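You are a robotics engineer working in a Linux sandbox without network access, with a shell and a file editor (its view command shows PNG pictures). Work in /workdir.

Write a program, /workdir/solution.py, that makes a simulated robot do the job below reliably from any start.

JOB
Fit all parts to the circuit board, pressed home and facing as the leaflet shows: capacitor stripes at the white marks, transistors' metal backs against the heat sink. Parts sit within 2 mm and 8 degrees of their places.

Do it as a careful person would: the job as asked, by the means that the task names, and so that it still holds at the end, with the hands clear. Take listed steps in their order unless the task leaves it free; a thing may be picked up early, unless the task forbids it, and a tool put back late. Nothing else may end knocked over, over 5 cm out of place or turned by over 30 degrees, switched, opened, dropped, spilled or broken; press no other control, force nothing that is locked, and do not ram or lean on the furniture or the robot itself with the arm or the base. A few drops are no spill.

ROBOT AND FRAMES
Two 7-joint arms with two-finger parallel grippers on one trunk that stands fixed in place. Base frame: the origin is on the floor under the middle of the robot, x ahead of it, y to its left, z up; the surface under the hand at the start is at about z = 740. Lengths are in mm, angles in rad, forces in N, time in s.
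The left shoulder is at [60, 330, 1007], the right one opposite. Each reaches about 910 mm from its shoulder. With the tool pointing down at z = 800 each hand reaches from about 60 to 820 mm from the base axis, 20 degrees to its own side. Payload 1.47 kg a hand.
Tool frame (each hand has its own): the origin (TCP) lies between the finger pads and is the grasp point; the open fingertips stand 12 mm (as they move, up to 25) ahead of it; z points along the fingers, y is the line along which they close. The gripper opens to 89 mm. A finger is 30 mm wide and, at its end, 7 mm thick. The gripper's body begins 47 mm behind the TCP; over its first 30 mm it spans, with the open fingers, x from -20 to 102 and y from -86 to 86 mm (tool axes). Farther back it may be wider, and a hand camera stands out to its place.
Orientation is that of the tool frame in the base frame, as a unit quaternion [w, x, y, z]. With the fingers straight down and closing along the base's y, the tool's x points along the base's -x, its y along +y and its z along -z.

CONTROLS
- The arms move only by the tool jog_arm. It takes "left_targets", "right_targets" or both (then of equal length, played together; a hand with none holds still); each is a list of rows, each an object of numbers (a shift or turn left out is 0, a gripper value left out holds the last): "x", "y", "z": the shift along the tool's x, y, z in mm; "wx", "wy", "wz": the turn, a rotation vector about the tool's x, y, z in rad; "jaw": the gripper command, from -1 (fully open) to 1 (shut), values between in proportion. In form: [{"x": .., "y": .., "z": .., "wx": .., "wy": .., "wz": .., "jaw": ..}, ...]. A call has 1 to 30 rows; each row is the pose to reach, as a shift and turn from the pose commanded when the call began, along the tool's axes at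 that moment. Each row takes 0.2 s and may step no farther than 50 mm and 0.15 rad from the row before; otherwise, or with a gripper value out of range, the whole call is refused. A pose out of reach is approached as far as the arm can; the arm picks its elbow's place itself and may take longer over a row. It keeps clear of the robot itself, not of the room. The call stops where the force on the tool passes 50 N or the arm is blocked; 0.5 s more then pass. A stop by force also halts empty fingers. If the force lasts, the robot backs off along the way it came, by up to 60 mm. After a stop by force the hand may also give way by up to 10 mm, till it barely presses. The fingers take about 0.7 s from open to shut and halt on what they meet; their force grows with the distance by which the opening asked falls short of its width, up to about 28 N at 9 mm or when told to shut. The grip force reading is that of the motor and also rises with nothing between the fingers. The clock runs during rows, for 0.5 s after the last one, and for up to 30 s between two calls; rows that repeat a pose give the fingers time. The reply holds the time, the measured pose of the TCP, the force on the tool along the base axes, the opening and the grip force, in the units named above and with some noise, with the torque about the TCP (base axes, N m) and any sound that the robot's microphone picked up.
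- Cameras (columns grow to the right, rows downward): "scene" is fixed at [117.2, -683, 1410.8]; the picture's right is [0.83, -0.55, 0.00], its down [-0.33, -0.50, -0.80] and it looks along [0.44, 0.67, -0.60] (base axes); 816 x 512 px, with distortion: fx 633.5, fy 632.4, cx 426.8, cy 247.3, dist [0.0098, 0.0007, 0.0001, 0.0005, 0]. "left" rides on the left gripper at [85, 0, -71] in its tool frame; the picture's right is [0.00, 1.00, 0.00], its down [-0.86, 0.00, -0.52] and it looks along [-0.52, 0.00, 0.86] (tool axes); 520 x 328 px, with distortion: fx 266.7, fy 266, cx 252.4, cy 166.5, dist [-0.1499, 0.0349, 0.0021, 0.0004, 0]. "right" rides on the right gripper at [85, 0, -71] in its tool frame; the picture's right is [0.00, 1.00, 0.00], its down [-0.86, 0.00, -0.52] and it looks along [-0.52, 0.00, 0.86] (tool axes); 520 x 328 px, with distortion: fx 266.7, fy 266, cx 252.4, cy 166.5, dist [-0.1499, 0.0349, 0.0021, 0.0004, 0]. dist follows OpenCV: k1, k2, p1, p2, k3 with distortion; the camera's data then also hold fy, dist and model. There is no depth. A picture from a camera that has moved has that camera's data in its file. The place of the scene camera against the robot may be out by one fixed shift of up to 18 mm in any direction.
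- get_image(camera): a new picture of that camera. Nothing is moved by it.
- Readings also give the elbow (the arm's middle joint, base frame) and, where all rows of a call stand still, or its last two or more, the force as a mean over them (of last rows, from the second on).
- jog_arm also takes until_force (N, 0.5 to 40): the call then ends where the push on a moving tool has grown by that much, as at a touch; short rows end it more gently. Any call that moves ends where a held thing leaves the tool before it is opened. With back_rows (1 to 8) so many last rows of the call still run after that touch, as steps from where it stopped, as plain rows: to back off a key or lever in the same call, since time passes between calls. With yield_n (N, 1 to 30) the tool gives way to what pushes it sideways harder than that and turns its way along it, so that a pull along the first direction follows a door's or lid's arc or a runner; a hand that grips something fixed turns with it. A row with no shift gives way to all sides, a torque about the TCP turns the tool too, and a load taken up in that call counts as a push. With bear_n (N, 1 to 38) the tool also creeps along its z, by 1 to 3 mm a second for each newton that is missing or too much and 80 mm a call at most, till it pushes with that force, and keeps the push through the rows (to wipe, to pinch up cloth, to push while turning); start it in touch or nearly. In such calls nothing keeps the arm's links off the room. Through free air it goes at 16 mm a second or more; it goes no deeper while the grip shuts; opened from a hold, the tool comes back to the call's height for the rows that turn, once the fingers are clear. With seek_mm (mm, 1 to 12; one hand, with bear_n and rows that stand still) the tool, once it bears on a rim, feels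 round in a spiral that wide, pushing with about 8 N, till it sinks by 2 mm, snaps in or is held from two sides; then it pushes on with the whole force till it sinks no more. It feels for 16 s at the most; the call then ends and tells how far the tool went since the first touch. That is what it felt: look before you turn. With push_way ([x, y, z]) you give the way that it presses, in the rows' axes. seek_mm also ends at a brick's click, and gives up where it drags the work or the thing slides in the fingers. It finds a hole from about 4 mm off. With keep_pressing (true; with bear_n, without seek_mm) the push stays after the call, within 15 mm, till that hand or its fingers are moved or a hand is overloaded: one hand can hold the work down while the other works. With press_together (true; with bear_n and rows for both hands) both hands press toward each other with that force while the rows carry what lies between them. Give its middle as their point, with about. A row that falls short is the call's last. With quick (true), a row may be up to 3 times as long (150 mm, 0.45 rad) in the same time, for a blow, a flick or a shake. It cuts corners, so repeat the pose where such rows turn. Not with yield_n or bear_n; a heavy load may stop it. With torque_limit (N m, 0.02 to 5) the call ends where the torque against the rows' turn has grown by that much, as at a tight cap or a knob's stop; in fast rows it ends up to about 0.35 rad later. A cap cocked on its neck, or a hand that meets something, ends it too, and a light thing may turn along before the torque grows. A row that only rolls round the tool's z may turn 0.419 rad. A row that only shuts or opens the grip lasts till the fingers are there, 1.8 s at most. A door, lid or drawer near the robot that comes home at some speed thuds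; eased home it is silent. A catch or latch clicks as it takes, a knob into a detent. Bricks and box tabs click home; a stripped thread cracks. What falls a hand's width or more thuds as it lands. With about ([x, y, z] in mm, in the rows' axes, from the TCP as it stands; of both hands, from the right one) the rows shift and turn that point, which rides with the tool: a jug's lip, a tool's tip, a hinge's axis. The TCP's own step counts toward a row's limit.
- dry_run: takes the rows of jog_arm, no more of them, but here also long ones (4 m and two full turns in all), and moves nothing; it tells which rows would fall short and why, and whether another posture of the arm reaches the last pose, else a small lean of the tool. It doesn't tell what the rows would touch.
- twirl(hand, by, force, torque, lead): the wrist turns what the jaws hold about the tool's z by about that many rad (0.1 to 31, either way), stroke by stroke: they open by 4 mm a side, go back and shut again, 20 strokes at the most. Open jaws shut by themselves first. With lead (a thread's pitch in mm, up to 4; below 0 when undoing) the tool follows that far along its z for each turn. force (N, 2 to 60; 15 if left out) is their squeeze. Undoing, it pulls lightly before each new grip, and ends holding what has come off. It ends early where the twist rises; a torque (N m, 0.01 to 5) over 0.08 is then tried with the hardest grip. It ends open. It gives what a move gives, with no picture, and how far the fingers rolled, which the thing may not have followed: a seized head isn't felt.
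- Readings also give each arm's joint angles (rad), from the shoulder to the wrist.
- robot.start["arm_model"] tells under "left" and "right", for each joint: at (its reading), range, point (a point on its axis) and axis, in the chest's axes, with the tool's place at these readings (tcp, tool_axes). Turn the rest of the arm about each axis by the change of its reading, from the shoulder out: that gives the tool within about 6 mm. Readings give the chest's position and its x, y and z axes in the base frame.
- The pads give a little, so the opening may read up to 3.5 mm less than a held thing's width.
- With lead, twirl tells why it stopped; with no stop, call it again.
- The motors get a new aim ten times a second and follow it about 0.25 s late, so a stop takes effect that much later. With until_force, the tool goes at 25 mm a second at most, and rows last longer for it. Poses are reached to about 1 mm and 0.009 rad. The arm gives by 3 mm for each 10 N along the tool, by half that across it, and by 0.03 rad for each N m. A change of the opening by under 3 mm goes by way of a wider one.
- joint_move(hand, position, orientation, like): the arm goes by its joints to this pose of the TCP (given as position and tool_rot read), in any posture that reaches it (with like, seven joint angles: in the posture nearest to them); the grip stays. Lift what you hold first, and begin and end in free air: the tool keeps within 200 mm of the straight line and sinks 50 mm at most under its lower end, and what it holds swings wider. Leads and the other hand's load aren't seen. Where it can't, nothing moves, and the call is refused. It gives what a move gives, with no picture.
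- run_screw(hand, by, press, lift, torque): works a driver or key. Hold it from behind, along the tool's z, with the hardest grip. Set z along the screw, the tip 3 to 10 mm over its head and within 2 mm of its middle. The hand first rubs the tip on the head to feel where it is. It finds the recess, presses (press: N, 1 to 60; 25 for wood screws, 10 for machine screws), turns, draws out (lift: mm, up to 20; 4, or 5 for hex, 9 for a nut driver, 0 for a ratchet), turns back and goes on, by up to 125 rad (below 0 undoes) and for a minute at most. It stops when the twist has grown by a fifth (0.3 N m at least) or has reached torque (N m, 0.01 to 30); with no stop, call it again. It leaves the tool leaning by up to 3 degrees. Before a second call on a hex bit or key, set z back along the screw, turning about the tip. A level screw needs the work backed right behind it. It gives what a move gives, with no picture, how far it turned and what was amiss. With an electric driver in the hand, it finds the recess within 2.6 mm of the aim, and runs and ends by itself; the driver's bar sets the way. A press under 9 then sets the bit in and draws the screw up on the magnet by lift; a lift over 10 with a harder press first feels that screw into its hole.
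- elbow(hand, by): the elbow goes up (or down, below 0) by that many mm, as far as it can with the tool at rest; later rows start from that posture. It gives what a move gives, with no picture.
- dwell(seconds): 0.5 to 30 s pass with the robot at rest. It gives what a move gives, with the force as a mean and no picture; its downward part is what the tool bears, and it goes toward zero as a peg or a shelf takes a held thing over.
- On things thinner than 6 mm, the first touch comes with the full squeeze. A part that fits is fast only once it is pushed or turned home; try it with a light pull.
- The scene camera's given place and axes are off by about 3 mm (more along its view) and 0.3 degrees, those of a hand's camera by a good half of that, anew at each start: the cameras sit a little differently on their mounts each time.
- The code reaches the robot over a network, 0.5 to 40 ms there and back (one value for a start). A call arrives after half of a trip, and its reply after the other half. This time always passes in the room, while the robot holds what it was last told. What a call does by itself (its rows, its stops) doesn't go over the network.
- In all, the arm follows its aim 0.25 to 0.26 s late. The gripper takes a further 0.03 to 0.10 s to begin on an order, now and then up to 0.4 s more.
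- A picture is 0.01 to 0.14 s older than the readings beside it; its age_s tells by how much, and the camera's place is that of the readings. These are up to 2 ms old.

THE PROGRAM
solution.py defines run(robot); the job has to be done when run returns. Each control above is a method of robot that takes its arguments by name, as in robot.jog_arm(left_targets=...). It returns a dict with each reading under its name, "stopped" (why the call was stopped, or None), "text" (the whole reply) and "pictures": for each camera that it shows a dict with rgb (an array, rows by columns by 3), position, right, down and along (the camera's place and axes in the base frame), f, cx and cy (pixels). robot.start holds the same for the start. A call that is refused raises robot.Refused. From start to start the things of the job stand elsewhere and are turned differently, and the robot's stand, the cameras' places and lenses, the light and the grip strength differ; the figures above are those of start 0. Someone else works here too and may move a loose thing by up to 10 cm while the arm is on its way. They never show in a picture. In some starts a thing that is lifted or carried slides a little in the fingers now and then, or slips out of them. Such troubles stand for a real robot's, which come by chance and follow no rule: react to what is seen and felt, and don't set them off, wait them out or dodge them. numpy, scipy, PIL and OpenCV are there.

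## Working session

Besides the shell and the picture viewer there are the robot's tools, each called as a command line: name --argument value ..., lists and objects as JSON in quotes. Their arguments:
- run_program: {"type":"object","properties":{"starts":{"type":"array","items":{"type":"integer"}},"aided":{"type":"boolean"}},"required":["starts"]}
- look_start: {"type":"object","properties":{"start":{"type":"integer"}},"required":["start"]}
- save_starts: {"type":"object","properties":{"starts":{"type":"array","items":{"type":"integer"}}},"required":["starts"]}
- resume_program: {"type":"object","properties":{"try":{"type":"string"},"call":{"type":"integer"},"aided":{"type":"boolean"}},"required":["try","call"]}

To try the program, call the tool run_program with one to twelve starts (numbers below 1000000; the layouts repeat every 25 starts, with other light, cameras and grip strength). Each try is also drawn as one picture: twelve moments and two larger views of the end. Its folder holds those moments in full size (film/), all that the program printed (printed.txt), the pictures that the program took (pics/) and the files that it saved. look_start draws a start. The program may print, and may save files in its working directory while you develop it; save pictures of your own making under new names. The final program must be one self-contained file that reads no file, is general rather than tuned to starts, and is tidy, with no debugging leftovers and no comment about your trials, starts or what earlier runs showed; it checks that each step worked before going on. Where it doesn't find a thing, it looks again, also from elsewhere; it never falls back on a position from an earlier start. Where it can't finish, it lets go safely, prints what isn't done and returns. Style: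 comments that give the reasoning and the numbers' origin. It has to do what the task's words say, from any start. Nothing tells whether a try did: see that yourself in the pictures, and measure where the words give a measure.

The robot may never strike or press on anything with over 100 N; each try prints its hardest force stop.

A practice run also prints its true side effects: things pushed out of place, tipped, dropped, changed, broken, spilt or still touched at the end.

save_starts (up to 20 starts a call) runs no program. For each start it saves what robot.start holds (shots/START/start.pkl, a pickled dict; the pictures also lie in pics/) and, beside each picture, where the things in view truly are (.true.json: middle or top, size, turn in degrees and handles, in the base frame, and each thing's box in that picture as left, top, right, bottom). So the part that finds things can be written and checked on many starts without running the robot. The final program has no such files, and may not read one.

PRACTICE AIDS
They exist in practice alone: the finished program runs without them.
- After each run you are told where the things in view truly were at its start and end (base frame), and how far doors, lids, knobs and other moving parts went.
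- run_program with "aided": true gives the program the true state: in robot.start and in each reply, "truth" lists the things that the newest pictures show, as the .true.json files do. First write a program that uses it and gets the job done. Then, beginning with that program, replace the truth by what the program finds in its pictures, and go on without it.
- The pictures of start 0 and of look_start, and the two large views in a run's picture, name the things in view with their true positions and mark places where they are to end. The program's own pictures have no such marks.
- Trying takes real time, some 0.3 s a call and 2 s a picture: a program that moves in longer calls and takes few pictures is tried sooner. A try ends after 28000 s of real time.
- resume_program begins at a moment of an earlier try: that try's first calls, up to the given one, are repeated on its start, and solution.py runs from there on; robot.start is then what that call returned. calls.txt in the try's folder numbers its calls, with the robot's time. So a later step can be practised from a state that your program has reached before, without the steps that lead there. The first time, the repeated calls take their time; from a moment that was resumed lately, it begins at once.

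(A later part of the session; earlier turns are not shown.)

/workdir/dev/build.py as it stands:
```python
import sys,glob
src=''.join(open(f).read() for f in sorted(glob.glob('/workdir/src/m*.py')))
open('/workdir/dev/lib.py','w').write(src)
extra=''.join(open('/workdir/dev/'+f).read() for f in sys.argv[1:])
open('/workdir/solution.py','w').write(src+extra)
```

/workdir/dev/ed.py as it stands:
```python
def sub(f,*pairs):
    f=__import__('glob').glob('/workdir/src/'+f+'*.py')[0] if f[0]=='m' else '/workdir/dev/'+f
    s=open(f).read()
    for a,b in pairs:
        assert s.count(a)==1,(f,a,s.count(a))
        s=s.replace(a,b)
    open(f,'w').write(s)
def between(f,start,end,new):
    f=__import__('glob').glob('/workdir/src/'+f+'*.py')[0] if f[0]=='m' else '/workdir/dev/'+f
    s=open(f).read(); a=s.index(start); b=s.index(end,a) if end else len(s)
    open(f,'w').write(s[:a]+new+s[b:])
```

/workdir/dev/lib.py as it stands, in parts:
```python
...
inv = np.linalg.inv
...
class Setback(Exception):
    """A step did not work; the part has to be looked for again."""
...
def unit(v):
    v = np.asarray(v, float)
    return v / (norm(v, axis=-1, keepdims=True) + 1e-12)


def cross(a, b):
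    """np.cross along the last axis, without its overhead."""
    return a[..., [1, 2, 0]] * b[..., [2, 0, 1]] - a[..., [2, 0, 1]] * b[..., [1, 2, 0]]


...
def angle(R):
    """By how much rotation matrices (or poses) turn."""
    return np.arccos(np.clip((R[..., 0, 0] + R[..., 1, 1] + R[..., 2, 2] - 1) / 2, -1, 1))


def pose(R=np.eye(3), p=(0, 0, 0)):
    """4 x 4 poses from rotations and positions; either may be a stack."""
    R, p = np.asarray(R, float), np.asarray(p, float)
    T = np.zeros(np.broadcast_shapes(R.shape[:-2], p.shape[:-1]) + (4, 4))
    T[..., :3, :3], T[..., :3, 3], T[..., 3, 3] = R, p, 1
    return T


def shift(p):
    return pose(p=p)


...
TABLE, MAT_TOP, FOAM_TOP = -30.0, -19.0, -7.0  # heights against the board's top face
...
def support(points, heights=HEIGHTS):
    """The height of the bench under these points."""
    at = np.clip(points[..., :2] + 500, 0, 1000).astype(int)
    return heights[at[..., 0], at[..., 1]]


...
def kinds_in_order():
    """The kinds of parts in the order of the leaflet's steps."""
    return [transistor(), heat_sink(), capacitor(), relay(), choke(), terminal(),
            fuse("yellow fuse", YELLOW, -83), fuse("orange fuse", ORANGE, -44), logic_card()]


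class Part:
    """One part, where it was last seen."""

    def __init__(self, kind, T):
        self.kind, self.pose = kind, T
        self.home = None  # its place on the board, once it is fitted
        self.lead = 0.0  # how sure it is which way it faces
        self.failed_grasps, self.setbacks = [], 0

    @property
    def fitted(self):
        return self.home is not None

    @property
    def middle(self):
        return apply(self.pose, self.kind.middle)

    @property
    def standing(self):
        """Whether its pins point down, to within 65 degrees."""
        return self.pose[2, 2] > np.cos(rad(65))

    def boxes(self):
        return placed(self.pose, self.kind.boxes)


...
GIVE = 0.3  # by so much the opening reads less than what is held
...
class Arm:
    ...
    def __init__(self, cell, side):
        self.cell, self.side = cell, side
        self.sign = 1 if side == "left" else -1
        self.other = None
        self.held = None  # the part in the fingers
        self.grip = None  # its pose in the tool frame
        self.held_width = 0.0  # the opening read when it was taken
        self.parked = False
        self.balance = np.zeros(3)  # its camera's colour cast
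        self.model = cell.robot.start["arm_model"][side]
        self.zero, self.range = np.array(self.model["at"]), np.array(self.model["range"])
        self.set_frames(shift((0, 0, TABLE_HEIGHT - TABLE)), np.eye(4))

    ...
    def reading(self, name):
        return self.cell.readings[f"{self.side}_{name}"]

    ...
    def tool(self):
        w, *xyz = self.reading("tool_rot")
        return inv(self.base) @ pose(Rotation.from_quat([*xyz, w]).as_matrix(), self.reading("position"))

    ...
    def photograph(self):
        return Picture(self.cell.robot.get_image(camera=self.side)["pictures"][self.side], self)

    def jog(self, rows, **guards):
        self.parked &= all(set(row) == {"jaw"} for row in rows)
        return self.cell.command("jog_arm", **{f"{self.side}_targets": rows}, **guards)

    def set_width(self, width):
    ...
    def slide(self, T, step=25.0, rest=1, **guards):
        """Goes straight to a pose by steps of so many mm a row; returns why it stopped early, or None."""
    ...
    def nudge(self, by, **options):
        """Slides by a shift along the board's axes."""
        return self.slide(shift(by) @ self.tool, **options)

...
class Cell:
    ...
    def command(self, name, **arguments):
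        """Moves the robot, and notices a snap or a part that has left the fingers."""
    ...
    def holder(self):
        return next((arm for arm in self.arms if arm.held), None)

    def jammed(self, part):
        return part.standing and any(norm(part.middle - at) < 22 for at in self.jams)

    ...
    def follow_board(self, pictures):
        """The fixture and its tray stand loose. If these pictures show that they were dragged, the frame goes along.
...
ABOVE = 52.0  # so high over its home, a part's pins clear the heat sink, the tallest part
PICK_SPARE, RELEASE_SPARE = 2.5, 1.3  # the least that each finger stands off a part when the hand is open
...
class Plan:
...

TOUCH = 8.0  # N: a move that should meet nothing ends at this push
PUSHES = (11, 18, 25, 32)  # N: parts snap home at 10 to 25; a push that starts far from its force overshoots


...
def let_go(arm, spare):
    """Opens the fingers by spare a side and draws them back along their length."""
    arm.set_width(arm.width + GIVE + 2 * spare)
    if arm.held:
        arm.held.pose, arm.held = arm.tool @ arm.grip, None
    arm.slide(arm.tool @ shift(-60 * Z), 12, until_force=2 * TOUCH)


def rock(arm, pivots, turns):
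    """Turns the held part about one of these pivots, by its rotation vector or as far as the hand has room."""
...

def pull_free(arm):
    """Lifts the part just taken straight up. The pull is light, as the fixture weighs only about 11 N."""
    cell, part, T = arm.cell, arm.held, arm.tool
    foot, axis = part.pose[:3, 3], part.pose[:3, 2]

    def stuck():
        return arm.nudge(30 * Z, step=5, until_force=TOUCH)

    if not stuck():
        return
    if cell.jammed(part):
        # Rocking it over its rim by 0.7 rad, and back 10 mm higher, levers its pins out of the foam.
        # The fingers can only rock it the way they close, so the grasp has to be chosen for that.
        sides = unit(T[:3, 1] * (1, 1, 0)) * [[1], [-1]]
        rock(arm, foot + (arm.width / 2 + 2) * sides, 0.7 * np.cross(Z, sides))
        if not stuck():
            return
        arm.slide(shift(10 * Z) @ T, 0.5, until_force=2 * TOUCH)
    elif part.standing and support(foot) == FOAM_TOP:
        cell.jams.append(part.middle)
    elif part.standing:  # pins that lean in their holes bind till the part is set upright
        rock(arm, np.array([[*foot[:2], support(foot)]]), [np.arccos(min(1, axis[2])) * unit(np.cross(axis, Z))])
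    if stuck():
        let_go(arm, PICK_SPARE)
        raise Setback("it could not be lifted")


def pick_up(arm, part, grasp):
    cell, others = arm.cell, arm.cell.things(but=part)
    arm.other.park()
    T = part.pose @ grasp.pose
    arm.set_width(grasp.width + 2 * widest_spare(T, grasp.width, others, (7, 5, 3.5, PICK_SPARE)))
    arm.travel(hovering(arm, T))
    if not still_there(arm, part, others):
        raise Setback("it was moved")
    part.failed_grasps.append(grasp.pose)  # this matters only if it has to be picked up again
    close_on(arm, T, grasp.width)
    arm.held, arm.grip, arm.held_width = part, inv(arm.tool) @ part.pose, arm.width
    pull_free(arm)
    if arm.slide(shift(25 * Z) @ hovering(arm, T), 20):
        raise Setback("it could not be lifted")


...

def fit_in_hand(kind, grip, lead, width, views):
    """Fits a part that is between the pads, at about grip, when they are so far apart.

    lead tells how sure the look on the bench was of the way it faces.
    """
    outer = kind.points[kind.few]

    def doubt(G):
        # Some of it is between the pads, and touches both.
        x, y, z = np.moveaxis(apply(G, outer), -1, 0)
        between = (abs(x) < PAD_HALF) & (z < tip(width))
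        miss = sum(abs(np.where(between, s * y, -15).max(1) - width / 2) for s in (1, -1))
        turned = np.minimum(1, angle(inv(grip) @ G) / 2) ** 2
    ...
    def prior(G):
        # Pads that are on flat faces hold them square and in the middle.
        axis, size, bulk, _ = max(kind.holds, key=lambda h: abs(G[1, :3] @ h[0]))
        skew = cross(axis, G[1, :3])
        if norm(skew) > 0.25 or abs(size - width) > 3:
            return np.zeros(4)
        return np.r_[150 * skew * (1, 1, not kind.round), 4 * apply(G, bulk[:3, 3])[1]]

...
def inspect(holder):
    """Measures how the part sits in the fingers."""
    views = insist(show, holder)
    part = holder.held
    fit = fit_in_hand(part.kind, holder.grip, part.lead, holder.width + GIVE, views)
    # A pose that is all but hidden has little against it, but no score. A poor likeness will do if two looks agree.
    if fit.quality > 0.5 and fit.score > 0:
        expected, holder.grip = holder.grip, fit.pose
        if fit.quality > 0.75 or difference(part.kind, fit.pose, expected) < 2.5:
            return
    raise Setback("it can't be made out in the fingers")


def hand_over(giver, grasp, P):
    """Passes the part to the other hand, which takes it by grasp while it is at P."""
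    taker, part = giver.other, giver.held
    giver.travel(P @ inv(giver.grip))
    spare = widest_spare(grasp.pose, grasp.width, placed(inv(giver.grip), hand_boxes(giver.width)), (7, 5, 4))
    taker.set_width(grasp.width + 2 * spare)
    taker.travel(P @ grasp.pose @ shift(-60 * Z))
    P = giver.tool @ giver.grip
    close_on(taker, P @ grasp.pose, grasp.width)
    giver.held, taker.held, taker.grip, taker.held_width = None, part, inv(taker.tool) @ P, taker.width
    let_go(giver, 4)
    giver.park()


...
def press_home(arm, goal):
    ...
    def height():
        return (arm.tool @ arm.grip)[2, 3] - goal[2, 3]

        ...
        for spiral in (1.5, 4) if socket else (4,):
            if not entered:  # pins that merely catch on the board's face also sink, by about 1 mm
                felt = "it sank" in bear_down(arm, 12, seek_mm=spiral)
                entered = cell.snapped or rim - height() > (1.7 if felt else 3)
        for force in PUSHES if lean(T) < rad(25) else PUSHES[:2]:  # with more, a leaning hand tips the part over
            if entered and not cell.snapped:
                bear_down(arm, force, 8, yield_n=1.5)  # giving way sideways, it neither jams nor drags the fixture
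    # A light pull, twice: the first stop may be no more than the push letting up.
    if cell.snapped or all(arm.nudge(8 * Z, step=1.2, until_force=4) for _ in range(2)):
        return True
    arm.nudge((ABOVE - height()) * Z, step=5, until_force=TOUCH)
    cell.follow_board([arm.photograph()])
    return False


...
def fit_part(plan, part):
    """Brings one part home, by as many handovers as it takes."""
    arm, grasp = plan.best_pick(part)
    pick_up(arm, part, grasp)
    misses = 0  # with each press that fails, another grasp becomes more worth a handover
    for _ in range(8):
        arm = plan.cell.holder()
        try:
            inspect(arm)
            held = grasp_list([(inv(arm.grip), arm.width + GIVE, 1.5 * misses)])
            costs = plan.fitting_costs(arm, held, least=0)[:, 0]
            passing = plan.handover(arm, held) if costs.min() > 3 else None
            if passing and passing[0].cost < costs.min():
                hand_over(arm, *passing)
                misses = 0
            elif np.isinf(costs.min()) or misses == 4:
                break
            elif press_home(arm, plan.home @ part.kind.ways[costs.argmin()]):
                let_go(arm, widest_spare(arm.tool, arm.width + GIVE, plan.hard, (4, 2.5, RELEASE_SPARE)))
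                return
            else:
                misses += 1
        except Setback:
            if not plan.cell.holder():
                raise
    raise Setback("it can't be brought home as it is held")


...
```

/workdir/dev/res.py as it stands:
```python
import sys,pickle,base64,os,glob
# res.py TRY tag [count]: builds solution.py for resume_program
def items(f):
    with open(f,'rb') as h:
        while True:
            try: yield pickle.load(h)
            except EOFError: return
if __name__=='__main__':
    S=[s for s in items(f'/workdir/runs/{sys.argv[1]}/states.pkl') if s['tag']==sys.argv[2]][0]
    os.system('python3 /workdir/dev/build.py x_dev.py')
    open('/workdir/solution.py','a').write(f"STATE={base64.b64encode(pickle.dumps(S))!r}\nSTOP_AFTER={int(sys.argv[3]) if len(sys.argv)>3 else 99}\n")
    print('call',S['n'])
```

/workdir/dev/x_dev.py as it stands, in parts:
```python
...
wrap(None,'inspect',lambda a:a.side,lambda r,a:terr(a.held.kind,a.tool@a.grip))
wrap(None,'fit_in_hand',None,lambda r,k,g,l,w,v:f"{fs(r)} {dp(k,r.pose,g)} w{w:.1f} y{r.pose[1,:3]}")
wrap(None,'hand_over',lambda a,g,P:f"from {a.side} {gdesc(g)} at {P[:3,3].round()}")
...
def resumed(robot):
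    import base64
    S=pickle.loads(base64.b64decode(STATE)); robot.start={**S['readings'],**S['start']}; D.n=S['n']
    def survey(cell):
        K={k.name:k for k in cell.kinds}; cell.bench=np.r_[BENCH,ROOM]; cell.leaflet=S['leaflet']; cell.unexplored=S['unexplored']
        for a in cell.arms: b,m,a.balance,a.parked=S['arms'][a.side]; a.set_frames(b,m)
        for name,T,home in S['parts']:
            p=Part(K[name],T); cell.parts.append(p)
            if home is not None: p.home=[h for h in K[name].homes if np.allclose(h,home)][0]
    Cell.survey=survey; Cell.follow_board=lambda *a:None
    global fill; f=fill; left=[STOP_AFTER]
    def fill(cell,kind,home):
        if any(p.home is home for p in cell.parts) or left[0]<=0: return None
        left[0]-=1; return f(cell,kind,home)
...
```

```bash
cd /workdir/dev; export OMP_NUM_THREADS=1 OPENBLAS_NUM_THREADS=1; cat ed.py; python3 - <<'E'
from ed import *
between('m8','def pull_free(arm):','def pick_up(','''def lift(arm):
    """Draws the held part's pins straight up out of whatever they are in; False if it is held back."""
    T = arm.tool
    stopped = arm.nudge(18 * Z, step=5, until_force=float(np.clip(TOUCH - arm.pull, 2, TOUCH)))
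    if arm.pull < HELD_BACK:
        return not stopped
    arm.slide(T, 3)  # a pull of 9 N tips the fixture, so it may be hanging on the part
    return False


def wiggle(arm):
    """Rocks a part that is wedged in the board about its foot, under a steady pull: it creeps out by 2 mm a call."""
    T = arm.tool
    rows = [{"y": 4 * s, "wx": 0.12 * s} for s in np.sin(np.arange(1, 31) * np.pi / 3).tolist()]
    for _ in range(6):
        if (arm.tool - T)[2, 3] < 20:
            arm.jog(rows, bear_n=7, push_way=arm.tool[2, :3].tolist())
    if arm.pull < HELD_BACK:
        arm.cell.follow_board([arm.photograph()])
    else:
        arm.slide(T, 3, until_force=TOUCH)


def pull_free(arm):
    """Lifts the part just taken, and works it loose if it sticks."""
    cell, part, T = arm.cell, arm.held, arm.tool
    foot, axis = part.pose[:3, 3], part.pose[:3, 2]
    if lift(arm):
        return
    if cell.jammed(part):
        # Rocking it over its rim by 0.7 rad, and back 10 mm higher, levers its pins out of the foam.
        # The fingers can only rock it the way they close, so the grasp has to be chosen for that.
        sides = unit(T[:3, 1] * (1, 1, 0)) * [[1], [-1]]
        rock(arm, foot + (arm.width / 2 + 2) * sides, 0.7 * np.cross(Z, sides))
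        if lift(arm):
            return
        arm.slide(shift(10 * Z) @ T, 0.5, until_force=2 * TOUCH)
    elif part.standing and support(foot) == FOAM_TOP:
        cell.jams.append(part.middle)
    elif part.standing:  # pins that lean in their holes bind till the part is set upright
        rock(arm, np.array([[*foot[:2], support(foot)]]), [np.arccos(min(1, axis[2])) * unit(np.cross(axis, Z))])
        if lift(arm):
            return
        wiggle(arm)
    if not lift(arm):
        let_go(arm, PICK_SPARE)
        raise Setback("it could not be lifted")


''')
sub('m8',('''TOUCH = 8.0  # N: a move that should meet nothing ends at this push
''','''TOUCH = 8.0  # N: a move that should meet nothing ends at this push
HELD_BACK = 4.0  # N: well over the weight of the heaviest part and the readings' noise
'''),
('''    arm.held, arm.grip, arm.held_width = part, inv(arm.tool) @ part.pose, arm.width
''','''    arm.take(part, part.pose)
'''),
('''    giver.held, taker.held, taker.grip, taker.held_width = None, part, inv(taker.tool) @ P, taker.width
''','''    giver.held = None
    taker.take(part, P)
'''),
('''def fit_in_hand(kind, grip, lead, width, views):''','''def fit_in_hand(kind, grip, lead, width, views, jolted):'''),
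('''    lead tells how sure the look on the bench was of the way it faces.
''','''    lead tells how sure the look on the bench was of the way it faces; jolted, whether it has met anything since.
'''),
('''        # Pads that are on flat faces hold them square and in the middle.
''','''        # Unless it has swung right round, it keeps its slant to 2 degrees: truer than a small part's edges tell it.
        change = G @ inv(grip)
        slant = 50 * change[0, 2] * (angle(change) < 0.35 and not jolted)
        # Pads that are on flat faces hold them square and in the middle.
'''),
('''            return np.zeros(4)
''','''            return np.r_[slant, np.zeros(4)]
'''),
('return np.r_[150 * skew','return np.r_[slant, 150 * skew'),
('holder.width + GIVE, views)','holder.width + GIVE, views, holder.jolted)'),
('''for _ in range(2)):
        return True
    arm.nudge((ABOVE - height()) * Z, step=5, until_force=TOUCH)
''','''for _ in range(2)) or not lift(arm):
        return True
    arm.nudge((ABOVE - height()) * Z, step=5, until_force=TOUCH)
'''))
sub('m5',('''        self.parked = False
        self.balance''','''        self.jolted = False  # whether it has met anything since
        self.parked = False
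        self.balance'''),
('''    @property
    def joints(self):''','''    @property
    def pull(self):
        return -self.reading("force")[2]

    @property
    def joints(self):'''),
('''    def jog(self, rows, **guards):
        self.parked &= all(set(row) == {"jaw"} for row in rows)
        return self.cell.command("jog_arm", **{f"{self.side}_targets": rows}, **guards)
''','''    def take(self, part, P):
        """Notes that the fingers have shut on a part that is at P."""
        self.held, self.grip, self.held_width, self.jolted = part, inv(self.tool) @ P, self.width, False

    def jog(self, rows, **guards):
        self.parked &= all(set(row) == {"jaw"} for row in rows)
        reply = self.cell.command("jog_arm", **{f"{self.side}_targets": rows}, **guards)
        self.jolted |= bool(reply["stopped"]) or "bear_n" in guards
        return reply
'''))
E
cd ..; python3 dev/build.py x_dev.py; awk 'length>120' src/*.py; python3 -m pyflakes dev/lib.py 2>&1 | head; python3 - <<'E'
import sys; sys.path.insert(0,'/workdir/dev')
from lib import *
for k in kinds_in_order(): print(k.name,k.pin_length,k.height)
print(ABOVE)
E
grep -n "def hovering" -A10 src/m7*.py; grep -h -B1 -A6 "FORCE" runs/02[46]*/log.txt | grep -A3 "close_on" | grep FORCE | cut -c1-130 | head -30
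```

```text
def sub(f,*pairs):
    f=__import__('glob').glob('/workdir/src/'+f+'*.py')[0] if f[0]=='m' else '/workdir/dev/'+f
    s=open(f).read()
    for a,b in pairs:
        assert s.count(a)==1,(f,a,s.count(a))
        s=s.replace(a,b)
    open(f,'w').write(s)
def between(f,start,end,new):
    f=__import__('glob').glob('/workdir/src/'+f+'*.py')[0] if f[0]=='m' else '/workdir/dev/'+f
    s=open(f).read(); a=s.index(start); b=s.index(end,a) if end else len(s)
    open(f,'w').write(s[:a]+new+s[b:])
python3.13: No module named pyflakes
transistor 8.5 24.5
heat sink 8.0 37.65
capacitor 6.0 32.3
relay 9.5 24.55
choke 6.0 28.299999999999997
terminal 6.0 19.0
yellow fuse 9.0 21.0
orange fuse 9.0 21.0
logic card 7.0 26.0
52.0
105:def hovering(arm, T):
106-    """The pose that a hand comes to a grasp from: above all loose parts, and easier to reach."""
107-    return shift(15 * Z + 15 * unit((arm.shoulder - T[..., :3, 3]) * (1, 1, 0))) @ T @ shift(-55 * Z)
108-
109-
110-def reach_costs(arm, P, grasps, picking, obstacles):
111-    """What it costs to pick up or to fit a part at P with these grasps; inf where it can't be done.
112-
113-    obstacles: sets of boxes, each with the least gap that the open hand must leave to it.
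114-    """
115-    T = P @ grasps.pose
   514     #305 jog_arm right F [-2.0, 0.9, 0.1] w 5.3 [ 41.3 -18.9   6.5] stopped in row 3 (right hand): FORCE
   542     #321 jog_arm right F [-3.3, 0.4, 0.6] w 4.7 [ 41.2 -17.9   5.9] stopped in row 3 (right hand): FORCE
   565     #337 jog_arm right F [-1.6, -0.7, -0.6] w 4.9 [ 41.1 -19.1   6.8] stopped in row 3 (right hand): FORCE
   601     #361 jog_arm right F [-3.3, 0.5, -0.5] w 5.6 [ 42.4 -18.1   7.4] stopped in row 3 (right hand): FORCE
   628     #377 jog_arm right F [-0.1, 0.8, -0.1] w 4.8 [ 41.3 -17.9   7. ] stopped in row 3 (right hand): FORCE
   655     #394 jog_arm left F [-2.8, 1.0, -0.3] w 5.4 [ 41.6 -17.3   6.7] stopped in row 3 (left hand): FORCE
   682     #410 jog_arm right F [-1.8, -2.1, -0.1] w 5.1 [ 41.5 -17.7   7.5] stopped in row 3 (right hand): FORCE
   717     #434 jog_arm right F [-1.7, -0.1, -0.3] w 4.7 [ 41.1 -17.4   6.1] stopped in row 3 (right hand): FORCE
   744     #450 jog_arm right F [-1.4, -0.4, 0.0] w 4.9 [ 42.5 -16.9   7.1] stopped in row 3 (right hand): FORCE
   773     #467 jog_arm left F [-2.5, 0.7, 0.4] w 5.0 [ 43.5 -17.3   7.5] stopped in row 3 (left hand): FORCE
   804     #483 jog_arm right F [-2.1, -0.6, 0.2] w 4.6 [ 43.  -16.3   8.5] stopped in row 3 (right hand): FORCE
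   840     #507 jog_arm right F [-1.5, -0.5, -0.4] w 4.9 [ 40.7 -16.7   9. ] stopped in row 3 (right hand): FORCE
   861     #523 jog_arm right F [-4.7, -0.4, 0.0] w 5.1 [ 43.2 -17.4   9.3] stopped in row 3 (right hand): FORCE
  2603     #1530 jog_arm left F [-0.6, -0.4, 1.4] w 16.0 [-30.5 221.6  -2.7] stopped in row 8 (left hand): FORCE
  2708     #1598 jog_arm left F [-1.3, -0.3, 0.8] w 15.9 [-27.3 325.5  -2.6] stopped in row 8 (left hand): FORCE
  2759     #1629 jog_arm left F [-1.1, -0.7, 0.5] w 15.7 [-29.6 223.   -2.5] stopped in row 8 (left hand): FORCE
  2808     #1660 jog_arm left F [0.0, 0.1, 1.4] w 15.8 [-27.6 246.3  -4.4] stopped in row 8 (left hand): FORCE
  2855     #1690 jog_arm left F [-0.3, -0.6, 0.3] w 32.9 [-14.1 304.4  -3.2] stopped in row 8 (left hand): FORCE
  3018     #1795 jog_arm left F [-0.5, 0.1, 0.4] w 32.8 [ -3.2 291.5  -1.7] stopped in row 8 (left hand): FORCE
   131    #92 jog_arm left F [-0.1, 0.5, 1.0] w 5.0 [37.4 53.7  8.9] stopped in row 3 (left hand): FORCE
   856     #486 jog_arm right F [3.1, -1.1, -6.3] w 24.4 [  55.3 -213.9   -5. ] stopped in row 1 (right hand): FORCE
  1149     #654 jog_arm right F [-1.6, -3.1, -1.8] w 25.2 [  54.1 -212.9   -5.5] stopped in row 3 (right hand): FORCE
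  1155     #657 jog_arm right F [2.1, 0.4, 0.4] w 30.6 [  58.3 -213.3    7.2] stopped in row 3 (right hand): FORCE
  1161     #659 jog_arm right F [-0.5, 0.3, -0.1] w 24.6 [  52.8 -211.2    1.3] stopped in row 1 (right hand): FORCE
  1185     #675 jog_arm right F [0.8, -0.2, -0.1] w 25.1 [  54.5 -213.    -6.8] stopped in row 1 (right hand): FORCE
  1192     #678 jog_arm right F [1.6, -2.3, -0.2] w 25.5 [  56.7 -217.8    4.6] stopped in row 5 (right hand): FORCE
   538     #318 jog_arm left F [0.0, -0.6, -0.5] w 24.4 [  58.9 -165.6   -6. ] stopped in row 3 (left hand): FORCE
   815     #482 jog_arm right F [-1.7, -3.2, -0.5] w 24.6 [  58.6 -165.9   -6.1] stopped in row 3 (right hand): FORCE
   856     #509 jog_arm left F [-0.6, -0.4, 0.0] w 24.7 [  57.5 -165.8   -4.8] stopped in row 2 (left hand): FORCE
   862     #513 jog_arm left F [-7.5, 7.7, 1.3] w 27.4 [  57.5 -166.4   -1.3] stopped in row 4 (left hand): FORCE
```

```bash
cd /workdir/dev; export OMP_NUM_THREADS=1 OPENBLAS_NUM_THREADS=1; python3 - <<'E'
from ed import *
between('m8','def lift(arm):','def wiggle(','''def lift(arm):
    """Draws the held part straight up out of whatever it is in; False if it is held back."""
    T = arm.tool
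    for _ in range(2):
        stopped = arm.nudge(15 * Z, step=5, until_force=float(np.clip(TOUCH - arm.pull, 2, TOUCH)))
        if arm.pull > HELD_BACK:  # a pull of 9 N tips the fixture, so it may be hanging on the part
            arm.slide(T, 3)
            return False
        if stopped:
            return False
    return True


''')
E
cd ..; python3 dev/build.py x_dev.py; python3 - <<'E'
import sys,pickle,base64; sys.path.insert(0,'/workdir/dev')
from res import items
from lib import *
S=[s for s in items('/workdir/runs/026_start106/states.pkl') if s['tag']=='transistor3'][0]
k=kinds_in_order()[0]; ps=[]
for n,T,h in S['parts']:
    if n=='transistor': print(T[:3,3].round(),h is not None)
    if n=='transistor' and h is None and T[1,3]<300: T=k.homes[2]
    ps.append((n,T,h))
S['parts']=ps; S['n']=399; S['arms']={s:a[:3]+(False,) for s,a in S['arms'].items()}
open('/workdir/solution.py','a').write(f"STATE={base64.b64encode(pickle.dumps(S))!r}\nSTOP_AFTER=2\n")
s=open('/workdir/solution.py').read().replace("robot.start={**S['readings'],**S['start']}","robot.start={**S['readings'],**robot.start,**S['start']}")
open('/workdir/solution.py','w').write(s)
E
```

```text
[38. 54.  0.] True
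[38. 18.  0.] True
[ -5. 278.  -7.] False
[ -6. 325.  -7.] False
```

resume_program --try "026_start106" --call 399 --aided true

```text
start 106: the program ran to its end; ended at 776 s after 50 calls; force stops 0; side effects: pcb transistor1 is still touched; picture: runs/030_start106/film.png
truly, at the start (base frame, mm): power transistor middle [440.0, 286.0, 771.0], turned -90.0 degrees; power transistor middle [440.0, 238.0, 771.0], turned -90.0 degrees; power transistor middle [440.0, 190.0, 771.0], turned 90.0 degrees; power transistor middle [440.0, 142.0, 771.0], turned -90.0 degrees; heat sink middle [510.0, 211.0, 778.0], turned -90.0 degrees; capacitor middle [597.0, -211.0, 759.0], turned -122.0 degrees; capacitor middle [625.0, -323.0, 753.0], turned 135.0 degrees; capacitor middle [574.0, -462.0, 753.0], turned 100.0 degrees; choke coil middle [665.0, -179.0, 753.0], turned -36.0 degrees; relay middle [282.0, -148.0, 768.0], turned -88.0 degrees; screw terminal middle [287.0, 351.0, 747.0], turned 160.0 degrees; screw terminal middle [597.0, 231.0, 750.0], turned 69.0 degrees; logic card middle [374.0, 146.0, 772.0], turned -90.0 degrees; orange blade fuse middle [485.0, -437.0, 744.0], turned 92.0 degrees; yellow blade fuse middle [572.0, -273.0, 755.0], turned 19.0 degrees; circuit board fixture middle [445.0, -39.0, 766.0], turned -90.0 degrees
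truly, at the end (base frame, mm): power transistor middle [486.0, -297.0, 833.0], turned 139.0 degrees; heat sink middle [510.0, 211.0, 778.0], turned -90.0 degrees; capacitor middle [625.0, -323.0, 753.0], turned 135.0 degrees; capacitor middle [574.0, -462.0, 753.0], turned 100.0 degrees; relay middle [282.0, -148.0, 768.0], turned -88.0 degrees; screw terminal middle [287.0, 351.0, 747.0], turned 160.0 degrees; screw terminal middle [597.0, 231.0, 749.0], turned 69.0 degrees; orange blade fuse middle [485.0, -437.0, 744.0], turned 92.0 degrees; yellow blade fuse middle [572.0, -273.0, 755.0], turned 19.0 degrees; circuit board fixture middle [443.0, -37.0, 766.0], turned -90.0 degrees; controller job board middle [410.0, -39.0, 751.0], turned -90.0 degrees; controller leaflet middle [764.0, 20.0, 873.0], turned -87.0 degrees
reason) for kind, home, *_ in places if (reason := fill(cell, kind, home))]
                                                                            ~~~~^^^^^^^^^^^^^^^^^^
  File "solution.py", line 2553, in fill
    left[0]-=1; return f(cell,kind,home)
                       ~^^^^^^^^^^^^^^^^
  File "solution.py", line 2448, in w
    try: r=f(*a,**k)
           ~^^^^^^^^
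  File "solution.py", line 2378, in fill
    fit_part(plan, part)
    ~~~~~~~~^^^^^^^^^^^^
  File "solution.py", line 2313, in fit_part
    inspect(arm)
    ~~~~~~~^^^^^
  File "solution.py", line 2448, in w
    try: r=f(*a,**k)
           ~^^^^^^^^
  File "solution.py", line 2192, in inspect
    fit = fit_in_hand(part.kind, holder.grip, part.lead, holder.width + GIVE, views, holder.jolted)
  File "solution.py", line 2454, in w
    s=after(r,*a,**k)
TypeError: <lambda>() takes 6 positional arguments but 7 were given

sim 776 real 595 cpu 3 MB 167 calls 449 insp 1 |
```

```bash
cd /workdir; sed -i "s/lambda r,k,g,l,w,v:/lambda r,k,g,l,w,v,j:/" dev/x_dev.py solution.py; cut -c1-200 runs/030_start106/log.txt | head -50
```

```text
   674  fill ######## transistor3 cpu 1 real 475 call 399 MEM113
   674    look_at transistor [ 38. -18.  14.] z[0. 0. 1.]
   685     = locate transistor q1.64 c1.30[0.7 0.5 2.2] o0.57 lead196 d[ 1.4 -0.1  0.7] 2.0deg ERR[-0.1  0.1  0.7] yaw-0 tilt2(0)
   685   press_on 
   691    #408 joint_move right F [0.6, 0.0, -0.2] w 88.7 [ 36.4 -18.7 101.6] 
   692    #409 jog_arm right F [0.0, -0.5, 0.1] w 0.0 [ 36.4 -18.7 101.6] 
   695    #410 jog_arm right F [0.9, 0.1, 0.0] w 0.0 [ 36.2 -18.7  54.1] 
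   697    #411 jog_arm right F [0.2, 0.9, 0.5] w 0.0 [ 37.6 -17.5  49.1] stopped in row 8 (right hand): FORCE
   699    #412 jog_arm right F [-1.2, -2.0, 10.9] M [-0.08, -0.01, -0.03] 11  w 0.0 [ 36.7 -17.8  48.9] 
   700    #413 jog_arm right F [0.0, 0.1, 17.1] M [-0.1, -0.05, -0.03] 18  w 0.0 [ 36.6 -17.9  48.8] 
   702    #414 jog_arm right F [-0.5, 0.2, 23.6] M [-0.05, -0.03, -0.02] 25  w 0.0 [ 36.5 -18.1  48.6] 
   704    #415 jog_arm right F [-0.1, -0.7, 31.2] M [-0.03, -0.08, -0.03] 32  w 0.0 [ 36.3 -18.2  48.5] 
   705    #416 jog_arm right F [0.0, 0.5, -0.7] w 0.0 [ 29.3 -21.3  77.9] 
   705   pick_up left w5.0 cost0.7 z[ 0. -0. -1.] y[-1. -0.  0.] tip[ 0.  -0.   8.5] lean2
   713    = still_there True q1.65 c1.40[1.4] o0.58 lead0
   719    = close_on width 4.9 of 5.0 off [ 0.7 -0.4 -0.2]
   720     #424 jog_arm left F [0.3, 0.6, 0.8] w 4.9 [ 39.7 -17.2   0.8] stopped in row 3 (left hand): FORCE
   724     #428 jog_arm left F [0.4, 0.6, -0.3] w 5.0 [ 39.3 -17.2   0.8] stopped in row 2 (left hand): FORCE
   730     #429 jog_arm left F [-1.9, 1.5, -6.3] M [0.07, 0.11, 0.04] 7  w 5.2 [ 38.3 -17.1   3.7] 
   737     #430 jog_arm left F [-0.6, 0.5, -7.2] M [0.01, 0.01, 0.12] 7  w 5.2 [ 38.8 -17.    6.3] 
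   744     #431 jog_arm left F [1.2, -0.5, -5.7] M [-0.02, -0.03, 0.03] 7  w 5.2 [ 38.4 -17.    8.7] 
   750     #432 jog_arm left F [0.2, -0.2, -3.0] M [0.02, 0.05, 0.03] 7  w 5.0 [ 38.  -17.2  12.3] 
   756     #433 jog_arm left F [-0.5, -0.1, 0.2] M [-0.04, -0.03, 0.0] 7  w 5.0 [ 37.9 -16.5  92.5] 
   760   inspect left
Traceback (most recent call last):
  File "solution.py", line 2557, in run
    try: _run(robot)
         ~~~~^^^^^^^
  File "solution.py", line 2410, in run
    todo += left_over(left_over((kind, home) for home in kind.homes))
                      ~~~~~~~~~^^^^^^^^^^^^^^^^^^^^^^^^^^^^^^^^^^^^^
  File "solution.py", line 2405, in left_over
    return [(kind, home, reason) for kind, home, *_ in places if (reason := fill(cell, kind, home))]
                                                                            ~~~~^^^^^^^^^^^^^^^^^^
  File "solution.py", line 2553, in fill
    left[0]-=1; return f(cell,kind,home)
                       ~^^^^^^^^^^^^^^^^
  File "solution.py", line 2448, in w
    try: r=f(*a,**k)
           ~^^^^^^^^
  File "solution.py", line 2378, in fill
    fit_part(plan, part)
    ~~~~~~~~^^^^^^^^^^^^
  File "solution.py", line 2313, in fit_part
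    inspect(arm)
    ~~~~~~~^^^^^
  File "solution.py", line 2448, in w
    try: r=f(*a,**k)
           ~^^^^^^^^
  File "solution.py", line 2192, in inspect
```

```bash
cd /workdir/dev; python3 - <<'E'
from ed import *
sub('m8',('''    for _ in range(6):
        if (arm.tool - T)''','''    for _ in range(8):
        if (arm.tool - T)'''))
E
cd ..; python3 dev/build.py x_dev.py; rm -rf /tmp/src_031; cp -r src /tmp/src_031; df -h /workdir | tail -1; python3 -c "import ast;ast.parse(open('solution.py').read())"
```

```text
/dev/vda        252G  5.2G   77G   7% /
```

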